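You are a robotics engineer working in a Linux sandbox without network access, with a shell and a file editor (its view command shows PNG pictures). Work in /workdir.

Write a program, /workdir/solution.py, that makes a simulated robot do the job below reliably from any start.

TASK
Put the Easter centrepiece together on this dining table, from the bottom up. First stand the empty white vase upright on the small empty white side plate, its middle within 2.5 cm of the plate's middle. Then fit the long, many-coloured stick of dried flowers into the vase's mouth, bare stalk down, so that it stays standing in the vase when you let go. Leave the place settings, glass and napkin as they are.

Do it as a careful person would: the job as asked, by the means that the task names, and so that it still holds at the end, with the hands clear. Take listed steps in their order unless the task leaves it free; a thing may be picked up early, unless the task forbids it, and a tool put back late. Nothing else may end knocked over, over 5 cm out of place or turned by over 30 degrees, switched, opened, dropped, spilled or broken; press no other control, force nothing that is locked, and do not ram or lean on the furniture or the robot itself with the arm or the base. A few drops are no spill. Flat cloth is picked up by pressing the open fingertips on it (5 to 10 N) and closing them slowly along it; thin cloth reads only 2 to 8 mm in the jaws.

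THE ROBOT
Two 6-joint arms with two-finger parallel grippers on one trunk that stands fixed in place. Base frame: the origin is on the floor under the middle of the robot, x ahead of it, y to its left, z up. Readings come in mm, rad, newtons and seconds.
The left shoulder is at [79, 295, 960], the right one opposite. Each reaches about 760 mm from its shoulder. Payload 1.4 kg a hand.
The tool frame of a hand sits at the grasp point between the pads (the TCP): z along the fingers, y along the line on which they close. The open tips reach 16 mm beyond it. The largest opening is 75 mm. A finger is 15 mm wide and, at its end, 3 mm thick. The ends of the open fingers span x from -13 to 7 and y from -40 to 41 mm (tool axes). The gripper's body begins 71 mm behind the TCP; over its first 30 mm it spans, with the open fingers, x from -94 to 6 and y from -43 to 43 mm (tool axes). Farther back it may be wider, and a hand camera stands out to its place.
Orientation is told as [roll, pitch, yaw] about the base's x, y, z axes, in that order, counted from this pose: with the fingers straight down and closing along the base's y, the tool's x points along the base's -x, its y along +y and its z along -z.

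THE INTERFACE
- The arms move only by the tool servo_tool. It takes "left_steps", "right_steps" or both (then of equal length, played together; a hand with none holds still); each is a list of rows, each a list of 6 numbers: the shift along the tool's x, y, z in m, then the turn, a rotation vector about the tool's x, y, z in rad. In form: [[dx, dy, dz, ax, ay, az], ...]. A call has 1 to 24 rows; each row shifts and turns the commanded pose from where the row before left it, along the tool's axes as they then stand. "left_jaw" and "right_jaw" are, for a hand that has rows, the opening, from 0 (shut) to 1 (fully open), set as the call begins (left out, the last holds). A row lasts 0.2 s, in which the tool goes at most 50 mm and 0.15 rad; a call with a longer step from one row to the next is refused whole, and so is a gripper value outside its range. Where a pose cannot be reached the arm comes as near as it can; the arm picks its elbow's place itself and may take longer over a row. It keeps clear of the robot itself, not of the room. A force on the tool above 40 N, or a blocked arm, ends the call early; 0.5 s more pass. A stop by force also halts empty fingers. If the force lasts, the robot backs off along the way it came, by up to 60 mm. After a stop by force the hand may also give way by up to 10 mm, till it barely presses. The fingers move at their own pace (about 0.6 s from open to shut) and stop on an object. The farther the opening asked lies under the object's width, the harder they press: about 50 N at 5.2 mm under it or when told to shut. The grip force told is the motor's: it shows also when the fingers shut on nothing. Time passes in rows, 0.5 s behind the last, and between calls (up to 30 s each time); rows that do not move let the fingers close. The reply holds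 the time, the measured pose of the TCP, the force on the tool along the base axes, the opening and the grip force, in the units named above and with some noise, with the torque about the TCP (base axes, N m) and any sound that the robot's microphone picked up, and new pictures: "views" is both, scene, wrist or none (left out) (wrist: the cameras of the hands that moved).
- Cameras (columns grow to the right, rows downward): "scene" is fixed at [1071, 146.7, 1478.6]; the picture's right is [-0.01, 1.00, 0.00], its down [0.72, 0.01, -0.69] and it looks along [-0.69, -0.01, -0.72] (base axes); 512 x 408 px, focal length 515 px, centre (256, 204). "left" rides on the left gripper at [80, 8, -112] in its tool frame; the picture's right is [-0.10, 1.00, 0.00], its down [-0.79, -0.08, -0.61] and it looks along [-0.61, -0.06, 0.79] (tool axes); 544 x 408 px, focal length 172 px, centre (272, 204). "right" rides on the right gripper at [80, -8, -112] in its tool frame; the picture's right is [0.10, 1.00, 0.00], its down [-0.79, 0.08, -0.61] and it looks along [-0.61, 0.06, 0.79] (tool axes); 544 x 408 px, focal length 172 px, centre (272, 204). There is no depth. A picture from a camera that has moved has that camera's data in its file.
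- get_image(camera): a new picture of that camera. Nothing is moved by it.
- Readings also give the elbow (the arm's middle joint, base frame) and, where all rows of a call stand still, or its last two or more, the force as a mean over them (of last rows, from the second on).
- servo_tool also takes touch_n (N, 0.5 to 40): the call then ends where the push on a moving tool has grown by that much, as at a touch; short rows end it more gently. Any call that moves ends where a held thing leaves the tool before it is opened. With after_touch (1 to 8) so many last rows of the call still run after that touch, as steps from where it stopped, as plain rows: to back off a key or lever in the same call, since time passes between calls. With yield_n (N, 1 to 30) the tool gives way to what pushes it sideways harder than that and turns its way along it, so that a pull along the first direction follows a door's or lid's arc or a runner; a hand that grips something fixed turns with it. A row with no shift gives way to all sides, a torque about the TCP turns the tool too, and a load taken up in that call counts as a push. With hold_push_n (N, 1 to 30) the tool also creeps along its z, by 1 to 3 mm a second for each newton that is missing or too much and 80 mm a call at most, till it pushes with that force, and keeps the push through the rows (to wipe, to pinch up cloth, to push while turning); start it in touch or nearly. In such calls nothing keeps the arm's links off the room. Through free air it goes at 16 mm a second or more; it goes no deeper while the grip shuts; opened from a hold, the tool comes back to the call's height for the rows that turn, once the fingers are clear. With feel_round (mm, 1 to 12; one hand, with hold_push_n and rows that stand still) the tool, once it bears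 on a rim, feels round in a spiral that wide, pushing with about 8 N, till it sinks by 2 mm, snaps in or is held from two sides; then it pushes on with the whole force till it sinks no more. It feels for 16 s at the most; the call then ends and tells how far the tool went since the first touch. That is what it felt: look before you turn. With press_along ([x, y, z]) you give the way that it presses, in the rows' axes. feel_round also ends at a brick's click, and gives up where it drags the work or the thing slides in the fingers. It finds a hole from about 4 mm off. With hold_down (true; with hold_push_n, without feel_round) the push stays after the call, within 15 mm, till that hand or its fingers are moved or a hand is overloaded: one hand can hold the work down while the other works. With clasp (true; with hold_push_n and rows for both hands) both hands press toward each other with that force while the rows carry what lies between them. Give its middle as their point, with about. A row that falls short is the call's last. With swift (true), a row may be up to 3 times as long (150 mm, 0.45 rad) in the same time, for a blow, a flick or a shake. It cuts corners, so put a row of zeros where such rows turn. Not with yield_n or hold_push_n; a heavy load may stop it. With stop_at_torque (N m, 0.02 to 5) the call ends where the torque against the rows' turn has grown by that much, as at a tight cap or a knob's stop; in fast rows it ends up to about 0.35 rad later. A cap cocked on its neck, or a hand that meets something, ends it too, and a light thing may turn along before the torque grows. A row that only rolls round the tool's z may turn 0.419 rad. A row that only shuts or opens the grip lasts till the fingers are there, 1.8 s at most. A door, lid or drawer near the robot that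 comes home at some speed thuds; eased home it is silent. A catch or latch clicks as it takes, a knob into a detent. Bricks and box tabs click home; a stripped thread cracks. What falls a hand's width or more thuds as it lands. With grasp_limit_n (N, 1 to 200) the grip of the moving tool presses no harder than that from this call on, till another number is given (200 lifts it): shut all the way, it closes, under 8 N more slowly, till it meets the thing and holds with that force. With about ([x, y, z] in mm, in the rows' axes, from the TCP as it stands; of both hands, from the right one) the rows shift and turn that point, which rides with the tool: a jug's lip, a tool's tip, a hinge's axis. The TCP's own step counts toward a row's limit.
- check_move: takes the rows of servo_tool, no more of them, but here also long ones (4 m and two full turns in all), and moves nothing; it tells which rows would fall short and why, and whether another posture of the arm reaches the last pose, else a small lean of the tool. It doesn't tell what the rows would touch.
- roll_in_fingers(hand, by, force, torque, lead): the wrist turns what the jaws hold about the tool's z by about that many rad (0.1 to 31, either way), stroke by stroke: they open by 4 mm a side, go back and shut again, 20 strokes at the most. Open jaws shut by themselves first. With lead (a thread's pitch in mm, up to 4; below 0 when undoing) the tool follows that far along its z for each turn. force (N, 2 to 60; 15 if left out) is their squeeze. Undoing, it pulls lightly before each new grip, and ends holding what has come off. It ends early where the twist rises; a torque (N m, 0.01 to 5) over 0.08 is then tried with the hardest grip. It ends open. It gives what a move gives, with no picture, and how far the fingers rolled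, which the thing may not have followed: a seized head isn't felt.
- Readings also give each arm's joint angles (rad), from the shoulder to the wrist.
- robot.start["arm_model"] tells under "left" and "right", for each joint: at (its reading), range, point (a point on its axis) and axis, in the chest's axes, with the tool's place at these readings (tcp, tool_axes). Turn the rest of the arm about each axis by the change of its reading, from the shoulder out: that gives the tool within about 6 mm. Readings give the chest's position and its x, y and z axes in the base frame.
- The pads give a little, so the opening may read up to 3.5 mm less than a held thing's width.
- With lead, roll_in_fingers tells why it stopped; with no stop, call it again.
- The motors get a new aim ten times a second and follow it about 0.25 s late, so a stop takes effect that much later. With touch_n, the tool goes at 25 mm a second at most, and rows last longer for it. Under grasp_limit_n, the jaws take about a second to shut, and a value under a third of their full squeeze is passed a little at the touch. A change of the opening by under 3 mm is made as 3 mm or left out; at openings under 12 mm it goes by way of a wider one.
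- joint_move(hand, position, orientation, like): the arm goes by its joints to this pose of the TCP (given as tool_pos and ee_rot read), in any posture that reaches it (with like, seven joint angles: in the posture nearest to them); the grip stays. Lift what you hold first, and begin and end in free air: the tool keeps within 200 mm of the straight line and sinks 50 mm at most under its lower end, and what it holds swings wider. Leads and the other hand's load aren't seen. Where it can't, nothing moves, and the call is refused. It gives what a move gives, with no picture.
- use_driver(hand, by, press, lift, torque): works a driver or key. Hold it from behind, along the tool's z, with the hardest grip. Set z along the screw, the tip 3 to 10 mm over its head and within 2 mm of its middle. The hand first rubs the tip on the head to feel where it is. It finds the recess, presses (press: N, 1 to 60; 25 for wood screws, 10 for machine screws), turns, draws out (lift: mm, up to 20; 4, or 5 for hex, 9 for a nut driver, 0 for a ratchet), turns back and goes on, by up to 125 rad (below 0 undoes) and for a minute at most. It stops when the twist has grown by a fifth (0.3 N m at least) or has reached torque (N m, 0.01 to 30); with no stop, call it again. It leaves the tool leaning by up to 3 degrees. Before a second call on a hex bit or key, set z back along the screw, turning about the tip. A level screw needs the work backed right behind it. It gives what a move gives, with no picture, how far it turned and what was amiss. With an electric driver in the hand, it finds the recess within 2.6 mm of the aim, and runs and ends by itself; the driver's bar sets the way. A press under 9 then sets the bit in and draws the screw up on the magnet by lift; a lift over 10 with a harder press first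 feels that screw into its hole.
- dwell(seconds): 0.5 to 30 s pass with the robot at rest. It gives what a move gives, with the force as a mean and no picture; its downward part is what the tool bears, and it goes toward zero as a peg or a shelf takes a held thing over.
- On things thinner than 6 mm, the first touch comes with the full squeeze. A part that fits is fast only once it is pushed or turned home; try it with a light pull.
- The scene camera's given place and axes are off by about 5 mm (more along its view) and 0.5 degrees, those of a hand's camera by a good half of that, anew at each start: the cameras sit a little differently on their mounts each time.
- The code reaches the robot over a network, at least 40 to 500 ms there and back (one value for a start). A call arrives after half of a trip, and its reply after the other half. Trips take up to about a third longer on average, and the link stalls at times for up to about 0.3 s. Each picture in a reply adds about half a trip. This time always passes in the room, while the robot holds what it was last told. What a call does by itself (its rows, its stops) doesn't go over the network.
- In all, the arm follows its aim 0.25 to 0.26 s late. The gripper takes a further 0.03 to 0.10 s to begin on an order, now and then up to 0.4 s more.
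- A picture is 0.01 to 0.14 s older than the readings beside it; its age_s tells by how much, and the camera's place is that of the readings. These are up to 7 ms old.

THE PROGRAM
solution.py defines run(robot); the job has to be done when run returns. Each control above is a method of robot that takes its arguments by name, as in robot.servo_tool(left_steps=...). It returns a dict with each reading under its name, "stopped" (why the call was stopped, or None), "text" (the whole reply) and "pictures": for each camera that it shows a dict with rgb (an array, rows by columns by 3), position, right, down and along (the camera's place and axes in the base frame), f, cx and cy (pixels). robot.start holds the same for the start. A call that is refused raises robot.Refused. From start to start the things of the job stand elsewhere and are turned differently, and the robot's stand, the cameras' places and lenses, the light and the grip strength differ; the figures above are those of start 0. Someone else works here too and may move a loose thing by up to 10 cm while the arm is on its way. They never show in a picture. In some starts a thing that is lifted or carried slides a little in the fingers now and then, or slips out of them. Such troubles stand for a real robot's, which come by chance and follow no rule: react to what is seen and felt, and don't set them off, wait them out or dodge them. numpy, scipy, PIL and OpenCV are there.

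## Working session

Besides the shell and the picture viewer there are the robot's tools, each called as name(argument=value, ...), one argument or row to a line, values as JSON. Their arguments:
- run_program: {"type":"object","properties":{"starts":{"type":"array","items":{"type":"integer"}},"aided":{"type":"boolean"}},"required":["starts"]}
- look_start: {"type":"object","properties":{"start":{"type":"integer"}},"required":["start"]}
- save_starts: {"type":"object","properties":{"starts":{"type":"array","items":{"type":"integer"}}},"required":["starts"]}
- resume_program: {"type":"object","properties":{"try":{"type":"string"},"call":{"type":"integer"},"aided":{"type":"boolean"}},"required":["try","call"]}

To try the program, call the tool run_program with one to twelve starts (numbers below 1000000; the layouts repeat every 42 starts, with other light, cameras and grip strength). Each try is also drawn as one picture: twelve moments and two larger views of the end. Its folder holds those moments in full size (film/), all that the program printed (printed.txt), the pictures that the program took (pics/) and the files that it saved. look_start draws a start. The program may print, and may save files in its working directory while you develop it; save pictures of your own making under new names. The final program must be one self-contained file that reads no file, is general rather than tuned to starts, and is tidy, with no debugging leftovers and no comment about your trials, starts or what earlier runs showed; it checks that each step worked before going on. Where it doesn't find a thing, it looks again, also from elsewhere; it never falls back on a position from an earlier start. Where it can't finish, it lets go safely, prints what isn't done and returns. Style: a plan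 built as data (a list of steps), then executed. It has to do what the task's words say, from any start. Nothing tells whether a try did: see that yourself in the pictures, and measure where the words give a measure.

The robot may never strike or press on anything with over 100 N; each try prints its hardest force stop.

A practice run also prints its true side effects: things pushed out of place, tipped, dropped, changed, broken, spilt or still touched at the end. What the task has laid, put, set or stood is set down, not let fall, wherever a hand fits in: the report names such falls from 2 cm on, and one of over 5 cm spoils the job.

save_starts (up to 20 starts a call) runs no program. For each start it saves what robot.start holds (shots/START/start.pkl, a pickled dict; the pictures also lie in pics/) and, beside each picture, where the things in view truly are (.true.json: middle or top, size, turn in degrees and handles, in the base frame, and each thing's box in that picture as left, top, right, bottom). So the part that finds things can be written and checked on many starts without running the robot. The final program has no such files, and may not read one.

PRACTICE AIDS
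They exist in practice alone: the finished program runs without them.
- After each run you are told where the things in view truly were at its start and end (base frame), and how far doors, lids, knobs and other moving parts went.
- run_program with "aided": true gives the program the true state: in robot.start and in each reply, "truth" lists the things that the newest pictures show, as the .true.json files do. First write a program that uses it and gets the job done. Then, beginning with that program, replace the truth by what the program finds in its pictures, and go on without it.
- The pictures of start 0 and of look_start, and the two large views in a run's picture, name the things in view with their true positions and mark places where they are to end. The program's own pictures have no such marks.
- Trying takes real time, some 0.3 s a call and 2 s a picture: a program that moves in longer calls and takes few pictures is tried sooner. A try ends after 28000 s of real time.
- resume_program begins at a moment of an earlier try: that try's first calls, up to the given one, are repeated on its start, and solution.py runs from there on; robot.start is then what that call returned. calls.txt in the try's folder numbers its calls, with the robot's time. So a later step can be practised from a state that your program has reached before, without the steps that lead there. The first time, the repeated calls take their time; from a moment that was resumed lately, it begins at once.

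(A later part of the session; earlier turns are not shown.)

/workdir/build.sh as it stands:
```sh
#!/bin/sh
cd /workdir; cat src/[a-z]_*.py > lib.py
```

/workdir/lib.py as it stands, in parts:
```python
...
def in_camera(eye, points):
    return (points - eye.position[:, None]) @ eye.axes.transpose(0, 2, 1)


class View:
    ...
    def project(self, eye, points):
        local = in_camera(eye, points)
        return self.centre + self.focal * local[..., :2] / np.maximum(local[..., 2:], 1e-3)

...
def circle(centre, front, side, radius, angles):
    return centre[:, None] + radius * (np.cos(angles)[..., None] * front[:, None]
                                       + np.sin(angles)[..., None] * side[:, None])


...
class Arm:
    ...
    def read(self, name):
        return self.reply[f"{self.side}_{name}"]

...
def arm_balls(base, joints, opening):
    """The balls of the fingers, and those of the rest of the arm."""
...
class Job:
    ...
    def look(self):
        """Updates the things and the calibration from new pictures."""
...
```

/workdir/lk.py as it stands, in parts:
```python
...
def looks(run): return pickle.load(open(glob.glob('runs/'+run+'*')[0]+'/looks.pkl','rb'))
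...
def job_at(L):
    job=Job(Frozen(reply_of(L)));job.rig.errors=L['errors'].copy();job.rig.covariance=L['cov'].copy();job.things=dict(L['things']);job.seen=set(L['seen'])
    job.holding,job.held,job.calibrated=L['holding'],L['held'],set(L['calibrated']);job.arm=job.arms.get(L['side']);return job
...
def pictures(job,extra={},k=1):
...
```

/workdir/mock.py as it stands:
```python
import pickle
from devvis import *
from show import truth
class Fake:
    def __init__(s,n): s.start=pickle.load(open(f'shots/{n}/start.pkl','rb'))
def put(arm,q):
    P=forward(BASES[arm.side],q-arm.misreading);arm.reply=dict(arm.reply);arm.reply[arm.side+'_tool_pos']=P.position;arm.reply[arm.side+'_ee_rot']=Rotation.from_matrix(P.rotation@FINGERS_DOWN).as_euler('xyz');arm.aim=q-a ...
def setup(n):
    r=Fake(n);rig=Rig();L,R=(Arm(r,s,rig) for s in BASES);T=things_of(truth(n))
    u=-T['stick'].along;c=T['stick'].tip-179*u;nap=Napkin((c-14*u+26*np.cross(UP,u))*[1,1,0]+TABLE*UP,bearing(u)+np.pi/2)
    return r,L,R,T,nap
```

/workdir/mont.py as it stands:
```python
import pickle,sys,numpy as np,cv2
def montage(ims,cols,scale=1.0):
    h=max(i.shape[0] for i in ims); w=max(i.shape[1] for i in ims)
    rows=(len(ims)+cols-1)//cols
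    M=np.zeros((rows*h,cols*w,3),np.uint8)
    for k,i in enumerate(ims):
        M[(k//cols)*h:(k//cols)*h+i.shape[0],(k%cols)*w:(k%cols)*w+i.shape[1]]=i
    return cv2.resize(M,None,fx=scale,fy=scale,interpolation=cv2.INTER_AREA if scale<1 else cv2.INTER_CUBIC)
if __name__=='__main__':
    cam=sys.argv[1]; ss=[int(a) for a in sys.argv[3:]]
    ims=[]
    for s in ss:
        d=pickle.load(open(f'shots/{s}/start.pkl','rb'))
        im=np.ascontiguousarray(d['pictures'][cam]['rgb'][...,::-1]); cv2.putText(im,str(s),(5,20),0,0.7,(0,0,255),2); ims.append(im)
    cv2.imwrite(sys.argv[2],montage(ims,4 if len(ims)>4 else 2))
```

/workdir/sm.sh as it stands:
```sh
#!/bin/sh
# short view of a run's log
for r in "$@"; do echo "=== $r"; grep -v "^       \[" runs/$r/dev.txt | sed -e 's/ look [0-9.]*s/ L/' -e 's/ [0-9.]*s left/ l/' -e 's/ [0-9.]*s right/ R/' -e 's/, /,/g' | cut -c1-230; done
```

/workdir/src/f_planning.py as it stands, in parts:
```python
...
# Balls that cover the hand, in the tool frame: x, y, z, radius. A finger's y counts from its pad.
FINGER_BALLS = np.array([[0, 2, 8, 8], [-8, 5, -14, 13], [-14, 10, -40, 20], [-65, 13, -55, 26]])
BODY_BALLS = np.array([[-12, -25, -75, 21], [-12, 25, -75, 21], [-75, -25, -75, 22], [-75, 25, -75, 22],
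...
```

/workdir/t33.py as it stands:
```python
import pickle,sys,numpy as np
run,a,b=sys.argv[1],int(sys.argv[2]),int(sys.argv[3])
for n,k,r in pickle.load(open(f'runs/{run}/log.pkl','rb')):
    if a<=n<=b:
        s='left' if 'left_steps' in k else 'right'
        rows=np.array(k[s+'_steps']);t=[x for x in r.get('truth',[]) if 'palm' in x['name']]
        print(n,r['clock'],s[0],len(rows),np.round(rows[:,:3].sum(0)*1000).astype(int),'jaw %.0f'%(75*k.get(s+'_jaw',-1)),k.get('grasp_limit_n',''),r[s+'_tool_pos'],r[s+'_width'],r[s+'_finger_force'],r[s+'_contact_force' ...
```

run_program(
  starts=[101],
  aided=true,
)

```text
start 101: the program ran to its end; ended at 368 s after 147 calls; force stops 0; side effects: none; picture: runs/043_start101/film.png
truly, at the start (base frame, mm): vase middle [633.0, 170.0, 820.0], turned 55.0 degrees; side plate middle [488.0, -64.0, 768.0], turned 135.0 degrees; dried flower palm middle [429.0, 12.0, 775.0], turned -135.0 degrees; tall glass middle [352.0, 76.0, 828.0], turned 135.0 degrees; soup spoon middle [206.0, 223.0, 766.0], turned -42.0 degrees; folded daffodil napkin middle [374.0, 45.0, 837.0], turned -133.0 degrees; boiled egg half middle [395.0, 309.0, 777.0], turned 39.0 degrees; soup plate middle [382.0, 322.0, 784.0], turned 126.0 degrees; glass charger plate middle [382.0, 325.0, 770.0], turned -154.0 degrees; sausage slice middle [386.0, 353.0, 773.0], turned 135.0 degrees; fork middle [490.0, 498.0, 766.0], turned -48.0 degrees
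truly, at the end (base frame, mm): vase middle [490.0, -64.0, 824.0], turned 57.0 degrees; side plate middle [486.0, -63.0, 768.0], turned 135.0 degrees; dried flower palm middle [521.0, -19.0, 927.0], turned 52.0 degrees; vase top [490.0, -64.0, 770.0], turned 57.0 degrees; boiled egg half middle [395.0, 309.0, 777.0], turned 39.0 degrees; soup plate middle [382.0, 322.0, 784.0], turned 126.0 degrees; glass charger plate middle [382.0, 325.0, 770.0], turned -154.0 degrees; sausage slice middle [386.0, 353.0, 773.0], turned 135.0 degrees; tall glass middle [352.0, 76.0, 828.0], turned 135.0 degrees; folded daffodil napkin middle [372.0, 44.0, 837.0], turned -133.0 degrees; fork middle [490.0, 498.0, 766.0], turned -48.0 degrees; soup spoon middle [206.0, 223.0, 766.0], turned -42.0 degrees; fork middle [682.0, -262.0, 766.0], turned 137.0 degrees; tall glass middle [789.0, 504.0, 828.0], turned 135.0 degrees; folded daffodil napkin middle [817.0, 485.0, 837.0], turned -140.0 degrees
Setback: stopped in row 15 (right hand): the held thing left the tool; the commanded pose is now the measured one
Setback: the fingers did not get down to the table
```

```bash
cd /workdir && ./sm.sh 043_start101 | grep -E "straddle|close_on|HELD|===|SETB|release|lift|back_out|survey" | cut -c1-200
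```

```text
=== 043_start101
#4 t=15 survey [399,32] 143 0.27 [0.16] [374.0,45.0,837.0] [[419,324,1037],[387,-313,932]]
#10 t=38 straddle l tcp [625,130,857] miss [1,-1,1] q [-0.32,0.96,1.05,0.4,0.06,0.07] w 52.0 g 0.1 F [-4.6,1.6,0.4]
#12 t=42 close_on l tcp [627,133,858] miss [2,2,2] q [-0.32,0.96,1.04,0.4,0.07,0.06] w 6.6 g 56.5 F [-2.8,0.6,1.5]
#18 t=50 close_on l tcp [625,133,853] miss [0,2,-3] q [-0.32,0.96,1.08,0.37,0.06,0.06] w 9.5 g 57.4 F [-1.7,0.0,2.6]
       HELD [0.5  0.46 0.56] [ 0.05 -0.04 -0.04] [-5. -2. -7. -3. -1. -6.] depth 32 w 8.7 tilt 3 [606,178,849] err [-7,6,0] 3 [785.0,912.0]
#21 t=55 lift_vase l tcp [606,135,879] miss [-5,3,-11] q [-0.32,0.89,1.07,0.49,0.05,0.06] w 8.7 g 57.3 F [5.0,-1.4,-4.7]
       HELD [0.44 0.44 0.5 ] [-0. -0.  0.] [-0.  0.  1.  5. -2. -1.] depth 32 w 8.3 tilt 0 [490,-60,858] err [-5,5,1] 1 [795.0,918.0]
#32 t=77 release l tcp [475,-106,850] miss [1,-3,1] q [-0.83,0.99,0.98,0.52,0.29,0.28] w 52.2 g 0.1 F [0.0,0.5,0.6]
#37 t=90 survey [399,32] 143 0.27 [0.16] [374.0,45.0,837.0] [[367,301,924],[385,-313,931]]
#44 t=111 straddle R tcp [518,-94,864] miss [-1,0,-2] q [0.44,0.45,1.91,-0.0,0.01,0.09] w 52.0 g 0.0 F [-1.3,-1.1,-1.5]
#46 t=114 close_on R tcp [518,-92,865] miss [-1,2,-2] q [0.44,0.45,1.91,-0.01,0.02,0.08] w 8.7 g 56.7 F [-1.3,-1.8,2.4]
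       HELD [0.4  0.49 0.44] [ 0.03 -0.05 -0.01] [-3. -1.  1. -2.  2. -4.] depth 25 w 7.7 tilt 7 [484,-63,851] err [-5,7,-2] 8 [784.0,922.0]
#49 t=119 lift_vase R tcp [506,-97,889] miss [-2,-1,-6] q [0.44,0.36,1.9,0.11,0.01,0.09] w 7.7 g 57.2 F [0.6,0.3,-6.9]
   SETBACK stopped in row 15 (right hand): the held thing left the tool; the commanded pose is now the measured one
#57 t=134 back_out R tcp [502,-103,1009] miss [-1,0,-1] q [0.4,0.29,1.48,0.65,0.1,0.06] w 51.7 g 0.1 F [1.1,1.4,-1.6]
#60 t=142 survey [399,32] 143 0.27 [0.16] [374.0,45.0,837.0] [[367,301,923],[388,-299,940]]
   SETBACK the fingers did not get down to the table
#69 t=168 back_out l tcp [448,43,862] miss [-4,-1,-6] q [-0.62,0.91,0.95,1.23,0.34,1.38] w 47.9 g 0.0 F [1.8,-0.5,-1.7]
#72 t=178 survey [399,32] 143 0.27 [0.16] [374.0,45.0,837.0] [[343,277,919],[387,-299,940]]
#80 t=203 straddle l tcp [463,55,781] miss [0,0,0] q [-0.57,0.99,1.14,0.93,0.34,1.33] w 47.9 g 0.2 F [-1.9,1.6,-0.6]
#82 t=207 close_on l tcp [465,54,783] miss [2,-1,1] q [-0.57,0.99,1.13,0.93,0.34,1.34] w 29.2 g 1.2 F [4.2,-3.5,-0.2]
#89 t=218 release l tcp [542,127,779] miss [5,-2,-4] q [-0.37,1.14,0.86,0.97,0.31,1.12] w 48.3 g 0.0 F [-4.8,2.1,2.0]
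#94 t=231 survey [399,32] 143 0.27 [0.16] [372.0,44.0,837.0] [[335,272,942],[386,-299,939]]
#101 t=255 straddle l tcp [532,129,789] miss [0,-1,1] q [-0.27,0.9,1.37,0.49,-0.02,1.06] w 47.9 g 0.0 F [2.0,0.3,-1.3]
#103 t=259 close_on l tcp [532,129,789] miss [-1,-1,0] q [-0.27,0.9,1.37,0.49,-0.02,1.05] w 25.7 g 2.8 F [-2.7,0.8,1.0]
#110 t=270 release l tcp [624,207,791] miss [6,-7,1] q [-0.08,1.29,0.59,0.85,-0.11,0.89] w 48.3 g 0.0 F [7.1,-0.8,3.6]
#115 t=284 survey [399,32] 143 0.27 [0.16] [372.0,44.0,837.0] [[397,317,981],[386,-299,939]]
#124 t=310 straddle l tcp [571,152,785] miss [1,-1,0] q [-0.38,1.03,1.16,0.72,0.09,-2.0] w 47.9 g 0.1 F [-2.6,0.5,-2.8]
#126 t=314 close_on l tcp [571,152,785] miss [1,-1,0] q [-0.38,1.03,1.16,0.72,0.08,-2.0] w 26.0 g 4.6 F [-0.6,-0.4,-0.4]
       HELD [0.62 0.4  0.51] [-0.    0.01  0.  ] [-3. -0.  2. -0.  3.  2.] s 204 w 26.0 tilt 90 [572,162,864] err [-7,5,-1] 1 [848.0,881.0]
#132 t=320 lift_stick l tcp [553,145,875] miss [-5,-1,-8] q [-0.41,0.89,1.05,1.01,0.1,-1.96] w 26.0 g 4.4 F [0.3,0.4,-1.9]
       HELD [0.26 0.21 0.32] [ 0.    0.01 -0.  ] [ 3.  0.  1. -4. -1. -4.] s 207 w 26.0 tilt 13 [502,-42,1083] err [-3,10,0] 83 [903.0,1263.0]
       HELD [0.26 0.21 0.36] [ 0.   -0.01  0.01] [-3. -0.  2. -2. -1.  1.] s 205 w 26.0 tilt 17 [512,-36,998] err [-3,8,2] 80 [818.0,1174.0]
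#143 t=355 release l tcp [514,-17,952] miss [-1,-2,-8] q [-0.69,0.56,1.59,-0.03,0.49,0.66] w 75.0 g 0.1 F [-1.6,0.8,-0.1]
#147 t=368 survey [399,32] 143 0.27 [0.16] [372.0,44.0,837.0] [[475,258,969],[386,-298,939]]
```

View /workdir/runs/043_start101/film.png

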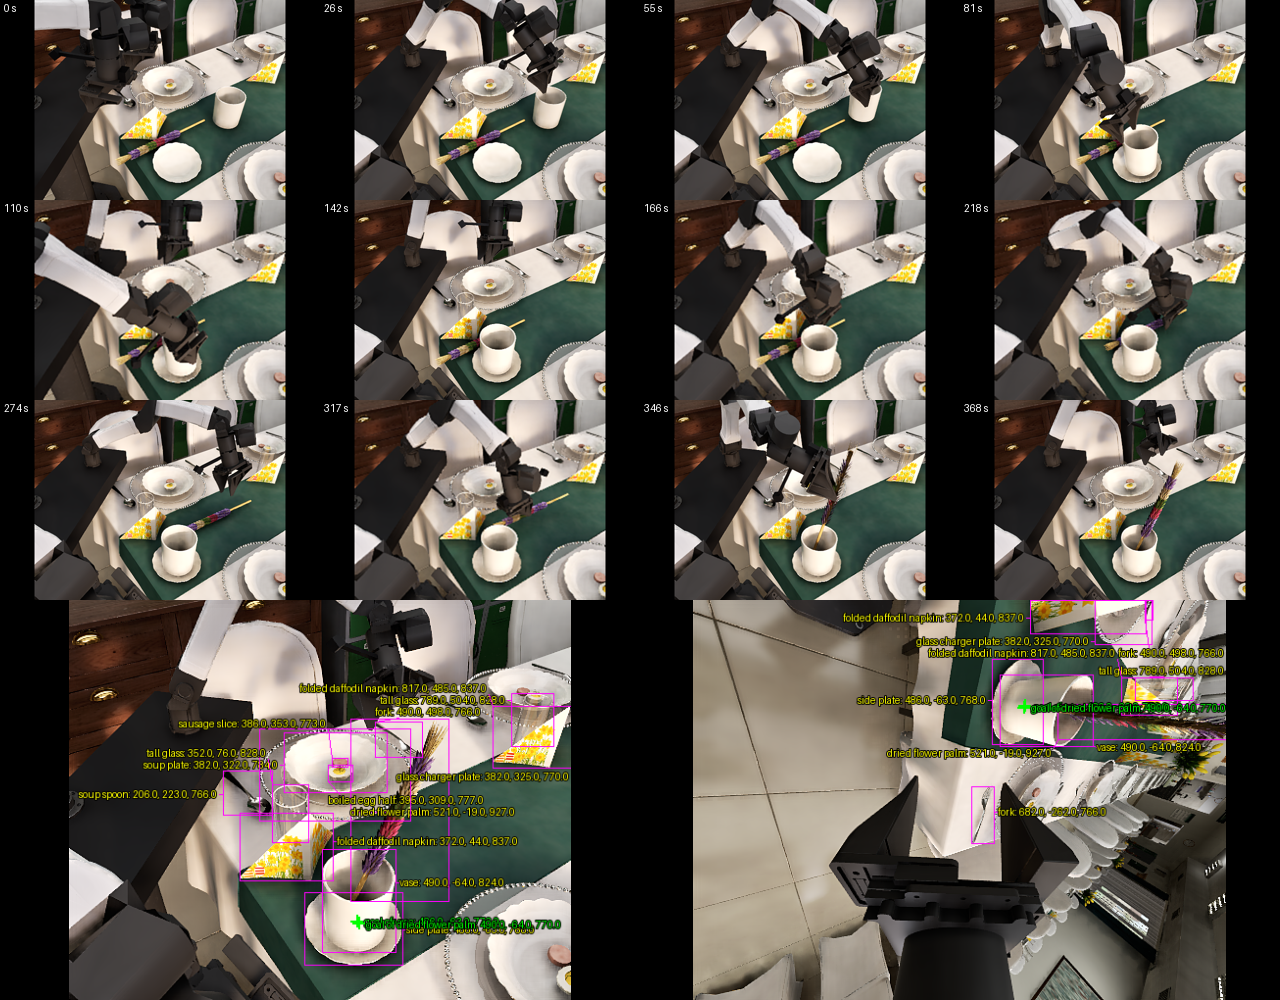

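```bash
cd /workdir && ./sm.sh 043_start101 | sed -n 8,48p | cut -c1-230; python3 t33.py 043_start101 26 34; python3 t33.py 043_start101 64 69
```

```text
       hold [71,45,66] [-0.67,0.0,-0.74] tilt 42
#12 t=42 close_on l tcp [627,133,858] miss [2,2,2] q [-0.32,0.96,1.04,0.4,0.07,0.06] w 6.6 g 56.5 F [-2.8,0.6,1.5]
#18 t=50 close_on l tcp [625,133,853] miss [0,2,-3] q [-0.32,0.96,1.08,0.37,0.06,0.06] w 9.5 g 57.4 F [-1.7,0.0,2.6]
#21 t=55 L plate 0.90 [484,-58,768] err [-4,6,0] | stick 0.75 [424,17,776] err [-5,5,0] 
       HELD [0.5  0.46 0.56] [ 0.05 -0.04 -0.04] [-5. -2. -7. -3. -1. -6.] depth 32 w 8.7 tilt 3 [606,178,849] err [-7,6,0] 3 [785.0,912.0]
#21 t=55 lift_vase l tcp [606,135,879] miss [-5,3,-11] q [-0.32,0.89,1.07,0.49,0.05,0.06] w 8.7 g 57.3 F [5.0,-1.4,-4.7]
#24 t=64 L plate 0.72 [484,-59,768] err [-4,5,0] | stick 0.62 [425,18,776] err [-4,6,0] 
       HELD [0.44 0.44 0.5 ] [-0. -0.  0.] [-0.  0.  1.  5. -2. -1.] depth 32 w 8.3 tilt 0 [490,-60,858] err [-5,5,1] 1 [795.0,918.0]
#24 t=64 carry_vase l tcp [480,-104,886] miss [0,0,-1] q [-0.83,1.0,0.81,0.69,0.29,0.27] w 8.3 g 57.0 F [-2.8,3.1,-4.0]
#32 t=77 release l tcp [475,-106,850] miss [1,-3,1] q [-0.83,0.99,0.98,0.52,0.29,0.28] w 52.2 g 0.1 F [0.0,0.5,0.6]
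#35 t=81 L plate 0.68 [484,-59,768] err [-4,5,0] | stick 0.61 [425,18,776] err [-4,6,0] | vase 0.61 [492,-60,828] err [-5,5,0] tilt 5/5 
#37 t=90 L plate 0.70 [484,-59,768] err [-4,5,0] | stick 0.61 [424,17,776] err [-5,5,0] | vase 0.71 [492,-59,828] err [-5,6,0] tilt 5/5 
#37 t=90 survey [399,32] 143 0.27 [0.16] [374.0,45.0,837.0] [[367,301,924],[385,-313,931]]
#39 t=99 L plate 0.67 [484,-59,768] err [-4,5,0] | stick 0.42 [424,17,776] err [-5,5,0] | vase 0.66 [492,-59,828] err [-5,6,0] tilt 5/5 
#41 t=104 L plate 0.68 [484,-59,768] err [-4,5,0] | stick 0.37 [424,18,776] err [-5,6,0] | vase 0.63 [492,-59,828] err [-5,6,0] tilt 5/5 
#44 t=111 straddle R tcp [518,-94,864] miss [-1,0,-2] q [0.44,0.45,1.91,-0.0,0.01,0.09] w 52.0 g 0.0 F [-1.3,-1.1,-1.5]
       hold [71,45,66] [-0.67,0.0,-0.74] tilt 45
#46 t=114 close_on R tcp [518,-92,865] miss [-1,2,-2] q [0.44,0.45,1.91,-0.01,0.02,0.08] w 8.7 g 56.7 F [-1.3,-1.8,2.4]
#49 t=119 L plate 0.71 [484,-59,768] err [-4,5,0] | stick 0.40 [426,19,776] err [-3,7,0] 
       HELD [0.4  0.49 0.44] [ 0.03 -0.05 -0.01] [-3. -1.  1. -2.  2. -4.] depth 25 w 7.7 tilt 7 [484,-63,851] err [-5,7,-2] 8 [784.0,922.0]
#49 t=119 lift_vase R tcp [506,-97,889] miss [-2,-1,-6] q [0.44,0.36,1.9,0.11,0.01,0.09] w 7.7 g 57.2 F [0.6,0.3,-6.9]
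   SETBACK stopped in row 15 (right hand): the held thing left the tool; the commanded pose is now the measured one
#57 t=134 back_out R tcp [502,-103,1009] miss [-1,0,-1] q [0.4,0.29,1.48,0.65,0.1,0.06] w 51.7 g 0.1 F [1.1,1.4,-1.6]
#58 t=135 L plate 0.64 [482,-59,768] err [-4,4,0] | stick 0.38 [425,17,776] err [-4,5,0] | vase 0.66 [481,-55,824] err [-4,6,0] tilt 0/0 
#60 t=142 L plate 0.66 [482,-58,768] err [-4,5,0] | stick 0.52 [425,17,776] err [-4,5,0] | vase 0.64 [481,-55,824] err [-4,6,0] tilt 0/0 
#60 t=142 survey [399,32] 143 0.27 [0.16] [374.0,45.0,837.0] [[367,301,923],[388,-299,940]]
#62 t=152 L plate 0.66 [482,-59,768] err [-4,4,0] | stick 0.54 [425,16,776] err [-4,4,0] | vase 0.59 [481,-55,824] err [-4,6,0] tilt 0/0 
#64 t=157 L plate 0.68 [482,-58,768] err [-4,5,0] | stick 0.55 [425,16,776] err [-4,4,0] | vase 0.68 [485,-59,824] err [-4,5,0] tilt 0/0 
   SETBACK the fingers did not get down to the table
#69 t=168 back_out l tcp [448,43,862] miss [-4,-1,-6] q [-0.62,0.91,0.95,1.23,0.34,1.38] w 47.9 g 0.0 F [1.8,-0.5,-1.7]
#70 t=169 L plate 0.69 [483,-58,768] err [-3,5,0] | stick 0.59 [425,17,776] err [-4,5,0] | vase 0.65 [486,-59,825] err [-4,5,1] tilt 1/0 
#72 t=178 L plate 0.70 [483,-58,768] err [-3,5,0] | stick 0.63 [425,17,776] err [-4,5,0] | vase 0.67 [486,-59,824] err [-4,5,0] tilt 1/0 
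#72 t=178 survey [399,32] 143 0.27 [0.16] [374.0,45.0,837.0] [[343,277,919],[387,-299,940]]
#74 t=188 L plate 0.69 [482,-58,768] err [-4,5,0] | stick 0.60 [424,16,776] err [-5,4,0] | vase 0.67 [486,-59,825] err [-4,5,1] tilt 1/0 
#76 t=194 L plate 0.69 [482,-58,768] err [-4,5,0] | stick 0.58 [426,18,776] err [-3,6,0] | vase 0.67 [486,-59,825] err [-4,5,1] tilt 1/0 
#80 t=203 straddle l tcp [463,55,781] miss [0,0,0] q [-0.57,0.99,1.14,0.93,0.34,1.33] w 47.9 g 0.2 F [-1.9,1.6,-0.6]
       hold [-117,0,49] [0.94,0.0,-0.34] tilt 20
#82 t=207 close_on l tcp [465,54,783] miss [2,-1,1] q [-0.57,0.99,1.13,0.93,0.34,1.34] w 29.2 g 1.2 F [4.2,-3.5,-0.2]
#89 t=218 release l tcp [542,127,779] miss [5,-2,-4] q [-0.37,1.14,0.86,0.97,0.31,1.12] w 48.3 g 0.0 F [-4.8,2.1,2.0]
#92 t=222 L plate 0.68 [482,-58,768] err [-4,5,0] | stick 0.59 [496,89,776] err [-8,3,0] | vase 0.69 [486,-59,825] err [-4,5,1] tilt 1/0 
#94 t=231 L plate 0.69 [482,-58,768] err [-4,5,0] | stick 0.54 [498,91,776] err [-6,5,0] | vase 0.71 [486,-59,825] err [-4,5,1] tilt 1/0 
26 68.0 l 1 [-4 -2 -6] jaw -75  [484.7, -101.7, 860.9] 8.3 57.0 [-0.1, -0.1, -7.1]  ([429.0, 12.0, 775.0], -135.0, [760.0, 791.0]) []
27 68.9 l 1 [-5  1 -4] jaw -75  [486.1, -103.7, 869.4] 6.8 56.9 [5.9, -5.9, -5.8]  ([429.0, 12.0, 775.0], -135.0, [760.0, 791.0]) []
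28 71.4 l 9 [38 -4 38] jaw -75  [487.2, -107.0, 850.1] 6.6 56.8 [-2.1, 3.1, 0.8]  ([429.0, 12.0, 775.0], -135.0, [760.0, 791.0]) []
29 72.8 l 3 [23  0  7] jaw -75  [487.5, -106.3, 849.9] 6.6 56.9 [-0.8, 0.0, 3.9]  ([429.0, 12.0, 775.0], -135.0, [760.0, 791.0]) []
30 74.7 l 4 [0 0 0] jaw 52  [486.5, -105.4, 845.5] 52.2 0.1 [-0.4, 0.8, 1.5]  ([429.0, 12.0, 775.0], -135.0, [760.0, 791.0]) []
31 75.7 l 1 [0 0 0] jaw -75  [486.5, -105.4, 845.5] 52.2 0.0 [-0.1, 2.1, 2.1]  ([429.0, 12.0, 775.0], -135.0, [760.0, 791.0]) []
32 76.6 l 1 [0 0 0] jaw -75 200 [486.5, -105.4, 845.5] 52.2 0.1 [0.0, 0.5, 0.6]  ([429.0, 12.0, 775.0], -135.0, [760.0, 791.0]) []
33 78.2 l 4 [-27   5 -50] jaw -75  [476.8, -98.1, 883.7] 52.2 0.0 [4.9, -5.0, 0.1]  ([429.0, 12.0, 775.0], -135.0, [760.0, 791.0]) []
34 79.8 l 4 [-22   5 -52] jaw -75  [462.7, -92.8, 935.2] 52.2 0.0 [-3.4, 5.2, -3.0]  ([429.0, 12.0, 775.0], -135.0, [760.0, 791.0]) []
64 157.4 l 1 [0 0 0] jaw -75  [464.1, 45.5, 828.1] 47.8 0.0 [2.7, -2.6, 5.6]  ([429.0, 12.0, 775.0], -135.0, [760.0, 791.0]) []
65 161.8 l 2 [ 2 -1  9] jaw -75  [465.1, 44.2, 826.8] 47.8 0.1 [2.2, -3.0, 8.4]  ([429.0, 12.0, 775.0], -135.0, [760.0, 791.0]) []
66 163.7 l 6 [10 -2 39] jaw -75  [467.9, 42.8, 823.3] 47.3 0.1 [-6.3, 3.8, 19.9]  ([429.0, 12.0, 775.0], -135.0, [760.0, 791.0]) []
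67 164.7 l 1 [0 0 0] jaw -75  [468.1, 42.8, 823.3] 47.3 0.1 [-6.4, 4.6, 20.3]  ([429.0, 12.0, 775.0], -135.0, [760.0, 791.0]) []
68 166.2 l 4 [-12  -2 -54] jaw -75  [461.5, 47.3, 820.9] 47.9 0.0 [-8.2, 7.6, -0.3]  ([429.0, 12.0, 775.0], -135.0, [760.0, 791.0]) []
69 167.8 l 4 [-12   3 -54] jaw -75  [452.9, 43.4, 862.1] 47.9 0.0 [1.8, -0.5, -1.7]  ([429.0, 12.0, 775.0], -135.0, [760.0, 791.0]) []
```

```bash
cd /workdir && cat > t44.py <<'E'
from lk import *
run,n=sys.argv[1],int(sys.argv[2])
L=[l for l in looks(run) if l['n']==n][0];job=job_at(L);job.look();a=job.arm
print(a.pose, a.joints, job.things)
f,r=arm_balls(a.base,a.joints,a.read('width'))
ims=pictures(job,k=2)
for im,v in zip(ims,job.views):
    if v.camera==a.side: continue
    for b in np.vstack([f,r]):
        loc=in_camera(v.eye,b[None,None,:3])[0,0];px=(v.project(v.eye,b[None,None,:3])[0,0]+.5)*2
        if loc[2]>50: cv2.circle(im,tuple(px.astype(int)),int(2*v.focal*b[3]/loc[2]),(0,255,0),1)
room=job.room(a,stick=None)
print('gaps',[round(float(room.gap(b[None],0))) for b in f],[round(float(room.gap(b[None],0))) for b in r])
cv2.imwrite('v/c.png',montage([i for i,v in zip(ims,job.views) if v.camera!=a.side],2,1.0))
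E
python3 t44.py 043_start101 64
```

```text
Pose(position=array([459.65,  44.75, 829.42]), rotation=array([[-0.67, -0.69,  0.27],
       [-0.65,  0.72,  0.23],
       [-0.36, -0.02, -0.93]])) [-0.6   0.92  1.06  1.06  0.36  1.36] {'plate': array([482.33, -58.43, 760.  ]), 'vase': Vase(foot=array([485.29, -58.27, 764.4 ]), axis=array([-0.  , -0.01,  1.  ])), 'stick': Stick(tip=array([551.52, 142.84, 775.5 ]), along=array([-0.71, -0.71,  0.  ])), 'napkin': Napkin(fold=array([398.86,  32.3 , 760.  ]), heading=array(2.5))}
gaps [27, 20, 7, 36, 34, 26, 14, 50] [12, 10, 58, 66, 37, 54, 77, 94, 30, 43, 51, 90, 140, 189, 162, 150, 129, 121, 57]
```

View /workdir/v/c.png

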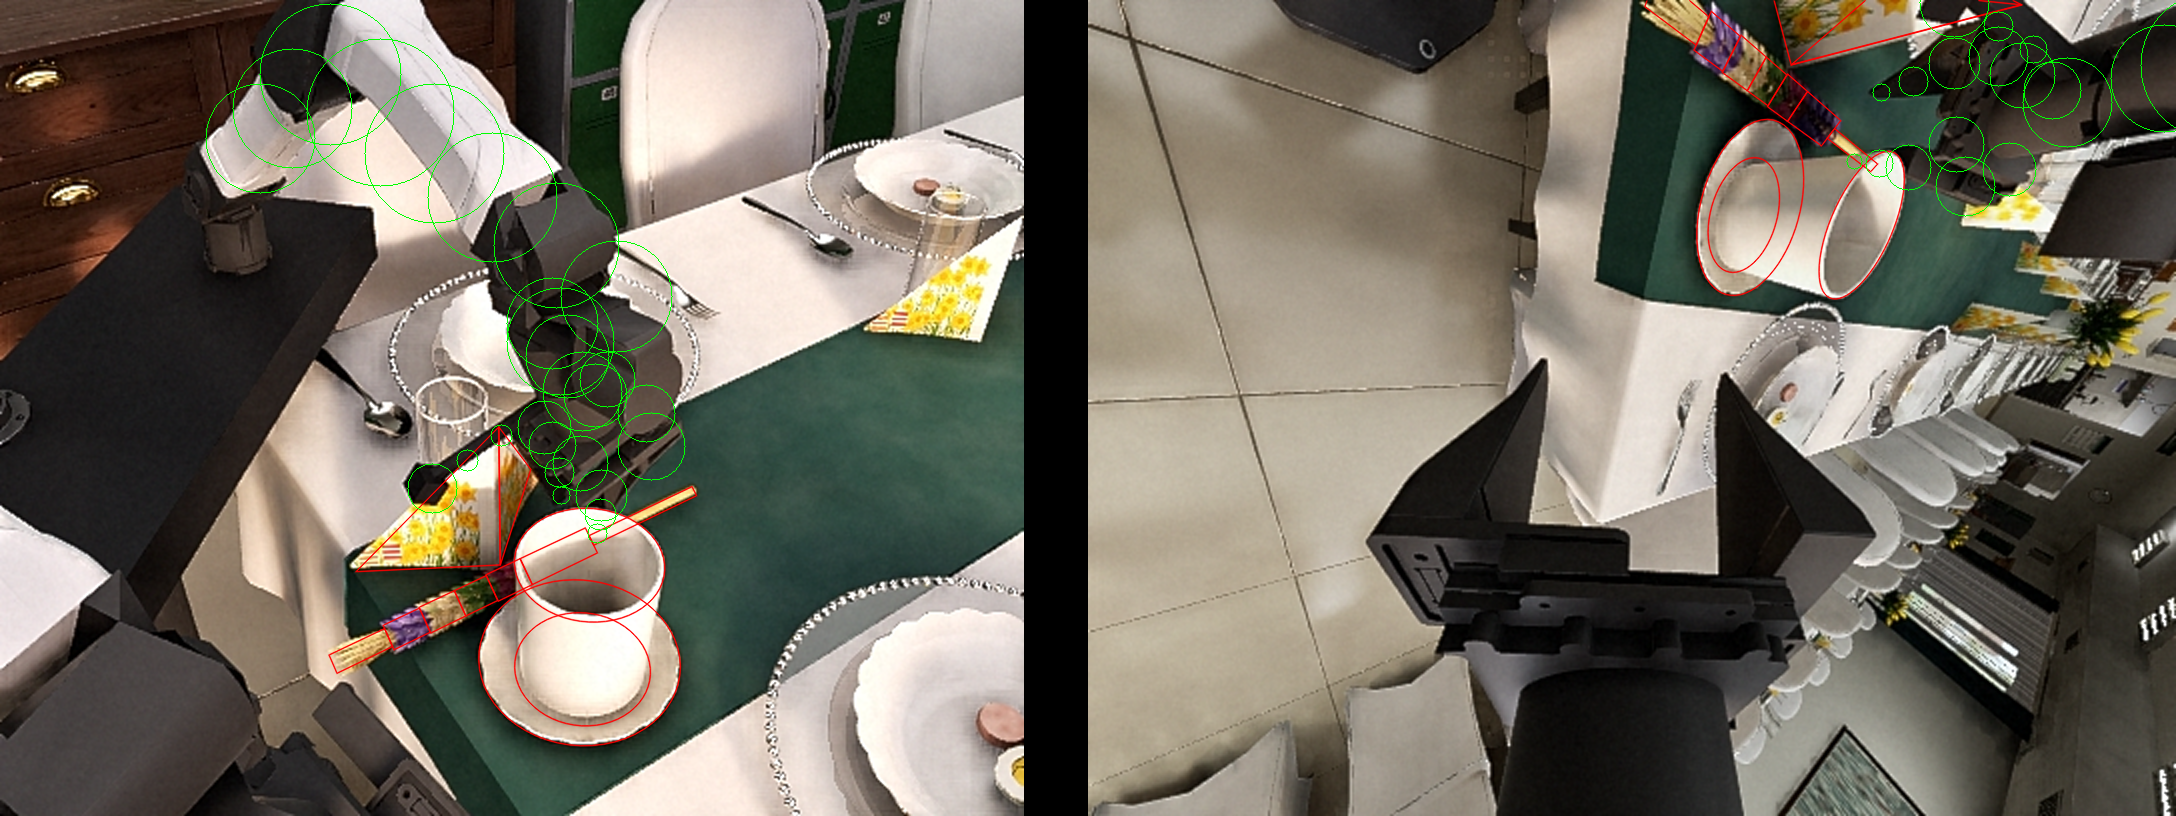

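```bash
cd /workdir && cat > t45.py <<'E'
from lk import *
L=[l for l in looks('043_start101') if l['n']==64][0];job=job_at(L);job.look();a=job.arms['right']
print(a.read('width'))
pos,ax=a.mount.position,a.mount.axes
def hit(px,x):
    r=np.r_[(np.array(px)-a.lens.centre)/a.lens.focal,1]@ax
    return pos+r*(x-pos[0])/r[0]
for px in [((1545-1088)/2,179),((1370-1088)/2,270),((1385-1088)/2,290),((1420-1088)/2,311),((1878-1088)/2,268),((1850-1088)/2,295),((1440-1088)/2,328),((1790-1088)/2,330)]:
    print(px,hit(px,7))
im=bgr(job.robot.start['pictures']['right'],4)[650:1500,400:1700]
cv2.imwrite('v/c.png',np.clip(im.astype(float)*2.2,0,255).astype(np.uint8))
E
python3 t45.py
```

```text
74.6
(228.5, 179) [  7.   -34.99  11.47]
(141.0, 270) [  7.   -56.4  -70.55]
(148.5, 290) [  7.   -48.84 -78.75]
(166.0, 311) [  7.   -38.77 -85.92]
(395.0, 268) [  7.    63.51 -62.54]
(381.0, 295) [  7.    48.67 -76.51]
(176.0, 328) [  7.   -33.03 -91.02]
(351.0, 330) [  7.    29.91 -89.94]
```

View /workdir/v/c.png

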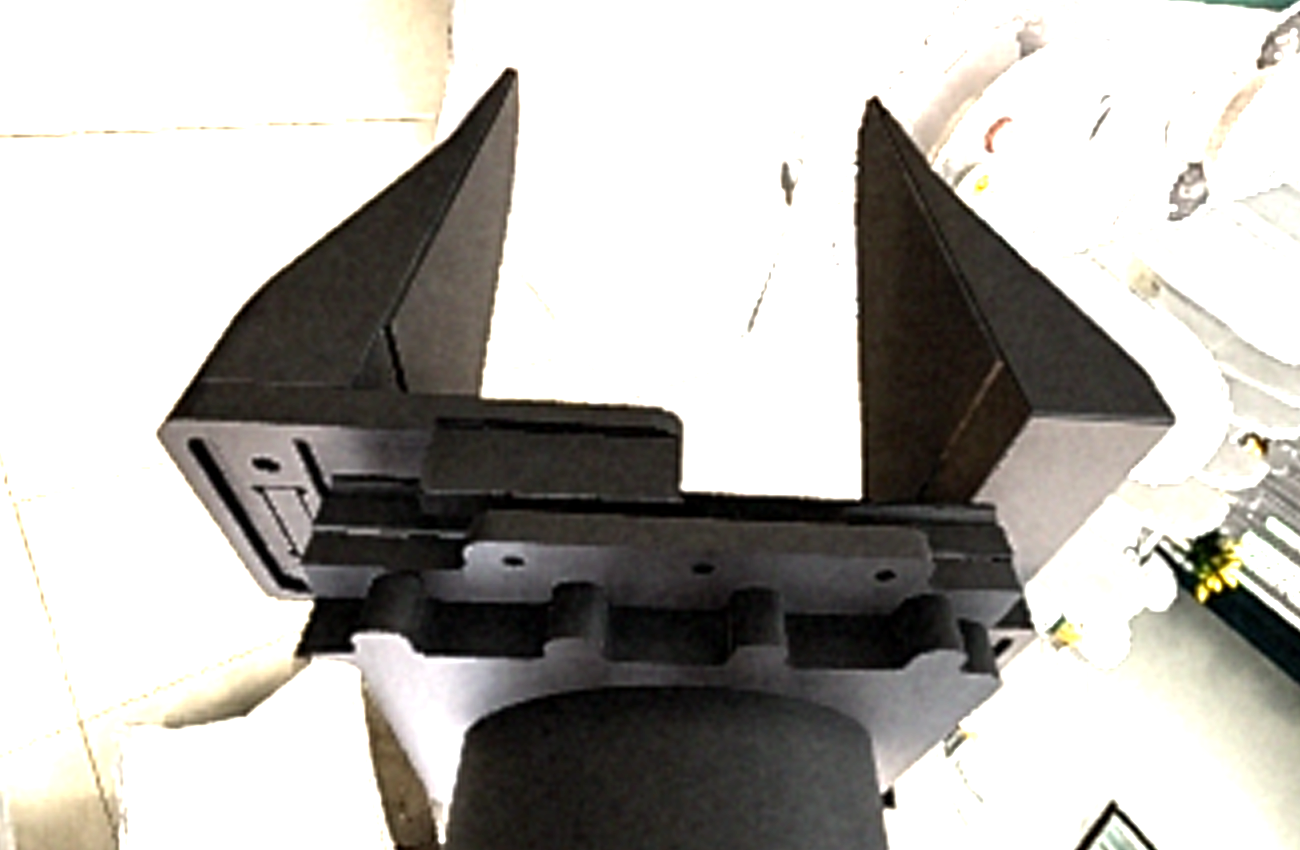

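```bash
cd /workdir && (time python3 t36.py $(seq 0 20) > /tmp/a0.txt &  python3 t36.py $(seq 21 41) > /tmp/a1.txt; wait) 2>&1 | tail -3; python3 - <<'E'
p='/workdir/src/f_planning.py';s=open(p).read()
s=s.replace("FINGER_BALLS = np.array([[0, 2, 8, 8], [-8, 5, -14, 13], [-14, 10, -40, 20], [-65, 13, -55, 26]])",
"""FINGER_BALLS = np.array([[0, 2, 8, 8], [-8, 4, -12, 14], [-2, 8, -33, 12], [-29, 7, -31, 16],
                         [-3, 14, -57, 15], [-33, 13, -55, 18], [-65, 13, -55, 26]])""")
open(p,'w').write(s)
E
sh build.sh; (python3 t36.py $(seq 0 20) > /tmp/b0.txt &  python3 t36.py $(seq 21 41) > /tmp/b1.txt; wait); cat /tmp/a0.txt /tmp/a1.txt | sed -e 's/ along [^]]*]//g' -e 's/ inward.*//' > /tmp/a.txt;  cat /tmp/b0.txt /tmp/b1.txt | sed -e 's/ along [^]]*]//g' -e 's/ inward.*//' > /tmp/b.txt; paste -d'\n' /tmp/a.txt /tmp/b.txt | cut -c1-200
```

```text
real	0m44.707s
user	0m43.818s
sys	0m0.429s
0 0.7s | drag 135 l s 124 spin 200 | drag 75 l s 124 spin 180 | pick l 72 s 205 spin 0
0 0.9s | drag 135 l s 124 spin 200 | drag 75 l s 124 spin 180 | pick l 72 s 205 spin 0
1 0.9s | drag 90 l s 124 spin 200 | drag 150 l s 124 spin 200 | pick l 74 s 205 spin 0
1 1.0s | drag 90 l s 124 spin 200 | drag 150 l s 124 spin 200 | pick l 74 s 205 spin 0
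2 0.9s | drag 90 l s 124 spin 200 | drag 90 l s 124 spin 200 | drag 30 l s 124 spin 180 | pick l 58 s 205 spin 190
2 0.9s | drag 90 l s 124 spin 200 | drag 90 l s 124 spin 200 | drag 30 l s 124 spin 180 | pick l 58 s 205 spin 190
3 0.8s | drag 45 l s 124 spin 200 | drag 90 l s 160 spin 200 | drag 75 l s 140 spin 200 | pick l 60 s 205 spin 0
3 1.0s | drag 45 l s 124 spin 200 | drag 90 l s 160 spin 200 | drag 75 l s 140 spin 200 | pick l 60 s 205 spin 0
4 0.8s | drag 90 l s 124 spin 200 | drag 120 l s 140 spin 200 | pick l 72 s 205 spin 0
4 1.0s | drag 90 l s 124 spin 200 | drag 120 l s 140 spin 200 | pick l 72 s 205 spin 0
5 0.9s | drag 90 l s 124 spin 200 | drag 90 l s 124 spin 200 | drag 30 l s 124 spin 180 | pick l 58 s 205 spin 190
5 1.1s | drag 90 l s 124 spin 200 | drag 90 l s 124 spin 200 | drag 30 l s 124 spin 180 | pick l 58 s 205 spin 190
6 0.8s | drag 45 l s 124 spin 180 | drag 120 l s 124 spin 170 | drag 60 l s 140 spin 190 | pick l 73 s 205 spin 180
6 0.5s
7 0.8s | drag 90 l s 124 spin 200 | drag 120 l s 140 spin 200 | pick l 72 s 205 spin 0
7 0.9s | drag 90 l s 124 spin 200 | drag 120 l s 140 spin 200 | pick l 72 s 205 spin 0
8 0.8s | drag 90 l s 124 spin 200 | drag 120 l s 140 spin 200 | pick l 72 s 205 spin 0
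8 0.9s | drag 90 l s 124 spin 200 | drag 120 l s 140 spin 200 | pick l 72 s 205 spin 0
9 0.7s | pick l 22 s 289 spin 10
9 0.8s | pick l 22 s 289 spin 10
10 0.9s | drag 45 l s 124 spin 200 | drag 90 l s 160 spin 200 | drag 75 l s 140 spin 200 | pick l 60 s 205 spin 0
10 1.1s | drag 45 l s 124 spin 200 | drag 90 l s 160 spin 200 | drag 75 l s 140 spin 200 | pick l 60 s 205 spin 0
11 0.6s | pick l 22 s 289 spin 10
11 0.8s | pick l 22 s 289 spin 10
12 0.8s | drag 90 l s 124 spin 200 | drag 120 l s 140 spin 200 | pick l 72 s 205 spin 0
12 1.0s | drag 90 l s 124 spin 200 | drag 120 l s 140 spin 200 | pick l 72 s 205 spin 0
13 0.8s | drag 90 l s 124 spin 200 | drag 120 l s 140 spin 200 | pick l 72 s 205 spin 0
13 1.0s | drag 90 l s 124 spin 200 | drag 120 l s 140 spin 200 | pick l 72 s 205 spin 0
14 0.8s | drag 90 l s 124 spin 200 | drag 120 l s 140 spin 200 | pick l 72 s 205 spin 0
14 1.0s | drag 90 l s 124 spin 200 | drag 120 l s 140 spin 200 | pick l 72 s 205 spin 0
15 0.8s | drag 90 l s 124 spin 200 | drag 150 l s 124 spin 200 | pick l 74 s 205 spin 0
15 1.0s | drag 90 l s 124 spin 200 | drag 150 l s 124 spin 200 | pick l 74 s 205 spin 0
16 0.8s | drag 90 l s 124 spin 200 | drag 120 l s 140 spin 200 | pick l 72 s 205 spin 0
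16 1.0s | drag 90 l s 124 spin 200 | drag 120 l s 140 spin 200 | pick l 72 s 205 spin 0
17 0.8s | drag 90 l s 124 spin 200 | drag 150 l s 124 spin 200 | pick l 74 s 205 spin 0
17 1.0s | drag 90 l s 124 spin 200 | drag 150 l s 124 spin 200 | pick l 74 s 205 spin 0
18 0.7s | drag 135 l s 124 spin 200 | drag 75 l s 124 spin 180 | pick l 72 s 205 spin 0
18 0.9s | drag 135 l s 124 spin 200 | drag 75 l s 124 spin 180 | pick l 72 s 205 spin 0
19 0.9s | drag 90 l s 124 spin 200 | drag 90 l s 124 spin 200 | pick l 49 s 205 spin 180
19 1.0s | drag 90 l s 124 spin 200 | drag 90 l s 124 spin 200 | pick l 49 s 205 spin 180
20 0.7s | drag 90 l s 124 spin 200 | drag 120 l s 140 spin 200 | pick l 72 s 205 spin 0
20 0.9s | drag 90 l s 124 spin 200 | drag 120 l s 140 spin 200 | pick l 72 s 205 spin 0
21 0.8s | drag 90 l s 124 spin 200 | drag 120 l s 140 spin 200 | pick l 72 s 205 spin 0
21 0.9s | drag 90 l s 124 spin 200 | drag 120 l s 140 spin 200 | pick l 72 s 205 spin 0
22 0.8s | drag 135 l s 124 spin 200 | drag 75 l s 124 spin 180 | pick l 73 s 205 spin 0
22 0.9s | drag 135 l s 124 spin 200 | drag 75 l s 124 spin 180 | pick l 73 s 205 spin 0
23 0.8s | drag 135 l s 124 spin 200 | drag 75 l s 124 spin 180 | pick l 72 s 205 spin 0
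23 0.8s | drag 135 l s 124 spin 200 | drag 75 l s 124 spin 180 | pick l 72 s 205 spin 0
24 0.7s | drag 135 l s 124 spin 200 | drag 75 l s 124 spin 180 | pick l 73 s 205 spin 0
24 0.7s | drag 135 l s 124 spin 200 | drag 75 l s 124 spin 180 | pick l 73 s 205 spin 0
25 0.8s | drag 90 l s 124 spin 200 | drag 120 l s 140 spin 200 | pick l 72 s 205 spin 0
25 1.0s | drag 90 l s 124 spin 200 | drag 120 l s 140 spin 200 | pick l 72 s 205 spin 0
26 0.8s | drag 90 l s 124 spin 200 | drag 90 l s 124 spin 200 | pick l 48 s 205 spin 180
26 1.1s | drag 90 l s 124 spin 200 | drag 90 l s 124 spin 200 | pick l 48 s 205 spin 180
27 0.7s | drag 90 l s 124 spin 200 | drag 120 l s 140 spin 200 | pick l 72 s 205 spin 0
27 1.0s | drag 90 l s 124 spin 200 | drag 120 l s 140 spin 200 | pick l 72 s 205 spin 0
28 0.7s | drag 135 l s 124 spin 200 | drag 75 l s 124 spin 180 | pick l 72 s 205 spin 0
28 0.8s | drag 135 l s 124 spin 200 | drag 75 l s 124 spin 180 | pick l 72 s 205 spin 0
29 0.7s | drag 135 l s 124 spin 200 | drag 75 l s 124 spin 180 | pick l 73 s 205 spin 0
29 0.9s | drag 135 l s 124 spin 200 | drag 75 l s 124 spin 180 | pick l 73 s 205 spin 0
30 0.6s | pick l 22 s 289 spin 10
30 0.7s | pick l 22 s 289 spin 10
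31 0.8s | drag 90 l s 124 spin 200 | drag 120 l s 140 spin 200 | pick l 72 s 205 spin 0
31 0.9s | drag 90 l s 124 spin 200 | drag 120 l s 140 spin 200 | pick l 72 s 205 spin 0
32 0.8s | drag 90 l s 124 spin 200 | drag 150 l s 124 spin 200 | pick l 58 s 205 spin 190
32 1.0s | drag 90 l s 124 spin 200 | drag 150 l s 124 spin 200 | pick l 58 s 205 spin 190
33 0.8s | drag 90 l s 124 spin 200 | drag 150 l s 124 spin 200 | pick l 74 s 205 spin 0
33 1.0s | drag 90 l s 124 spin 200 | drag 150 l s 124 spin 200 | pick l 74 s 205 spin 0
34 0.7s | drag 135 l s 124 spin 200 | drag 75 l s 124 spin 180 | pick l 72 s 205 spin 0
34 0.9s | drag 135 l s 124 spin 200 | drag 75 l s 124 spin 180 | pick l 72 s 205 spin 0
35 0.7s | drag 135 l s 124 spin 200 | drag 75 l s 124 spin 180 | pick l 72 s 205 spin 0
35 0.8s | drag 135 l s 124 spin 200 | drag 75 l s 124 spin 180 | pick l 72 s 205 spin 0
36 0.6s | pick l 22 s 289 spin 10
36 0.8s | pick l 22 s 289 spin 10
37 0.7s | drag 135 l s 124 spin 200 | drag 75 l s 124 spin 180 | pick l 72 s 205 spin 0
37 0.8s | drag 135 l s 124 spin 200 | drag 75 l s 124 spin 180 | pick l 72 s 205 spin 0
38 0.9s | drag 90 l s 124 spin 200 | drag 150 l s 124 spin 200 | pick l 74 s 205 spin 0
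38 1.0s | drag 90 l s 124 spin 200 | drag 150 l s 124 spin 200 | pick l 74 s 205 spin 0
39 0.8s | drag 45 l s 124 spin 200 | drag 90 l s 160 spin 200 | drag 75 l s 140 spin 200 | pick l 60 s 205 spin 0
39 1.1s | drag 45 l s 124 spin 200 | drag 90 l s 160 spin 200 | drag 75 l s 140 spin 200 | pick l 60 s 205 spin 0
40 0.7s | pick l 22 s 289 spin 10
40 0.8s | pick l 22 s 289 spin 10
41 0.6s | pick l 22 s 289 spin 10
41 0.8s | pick l 22 s 289 spin 10
```

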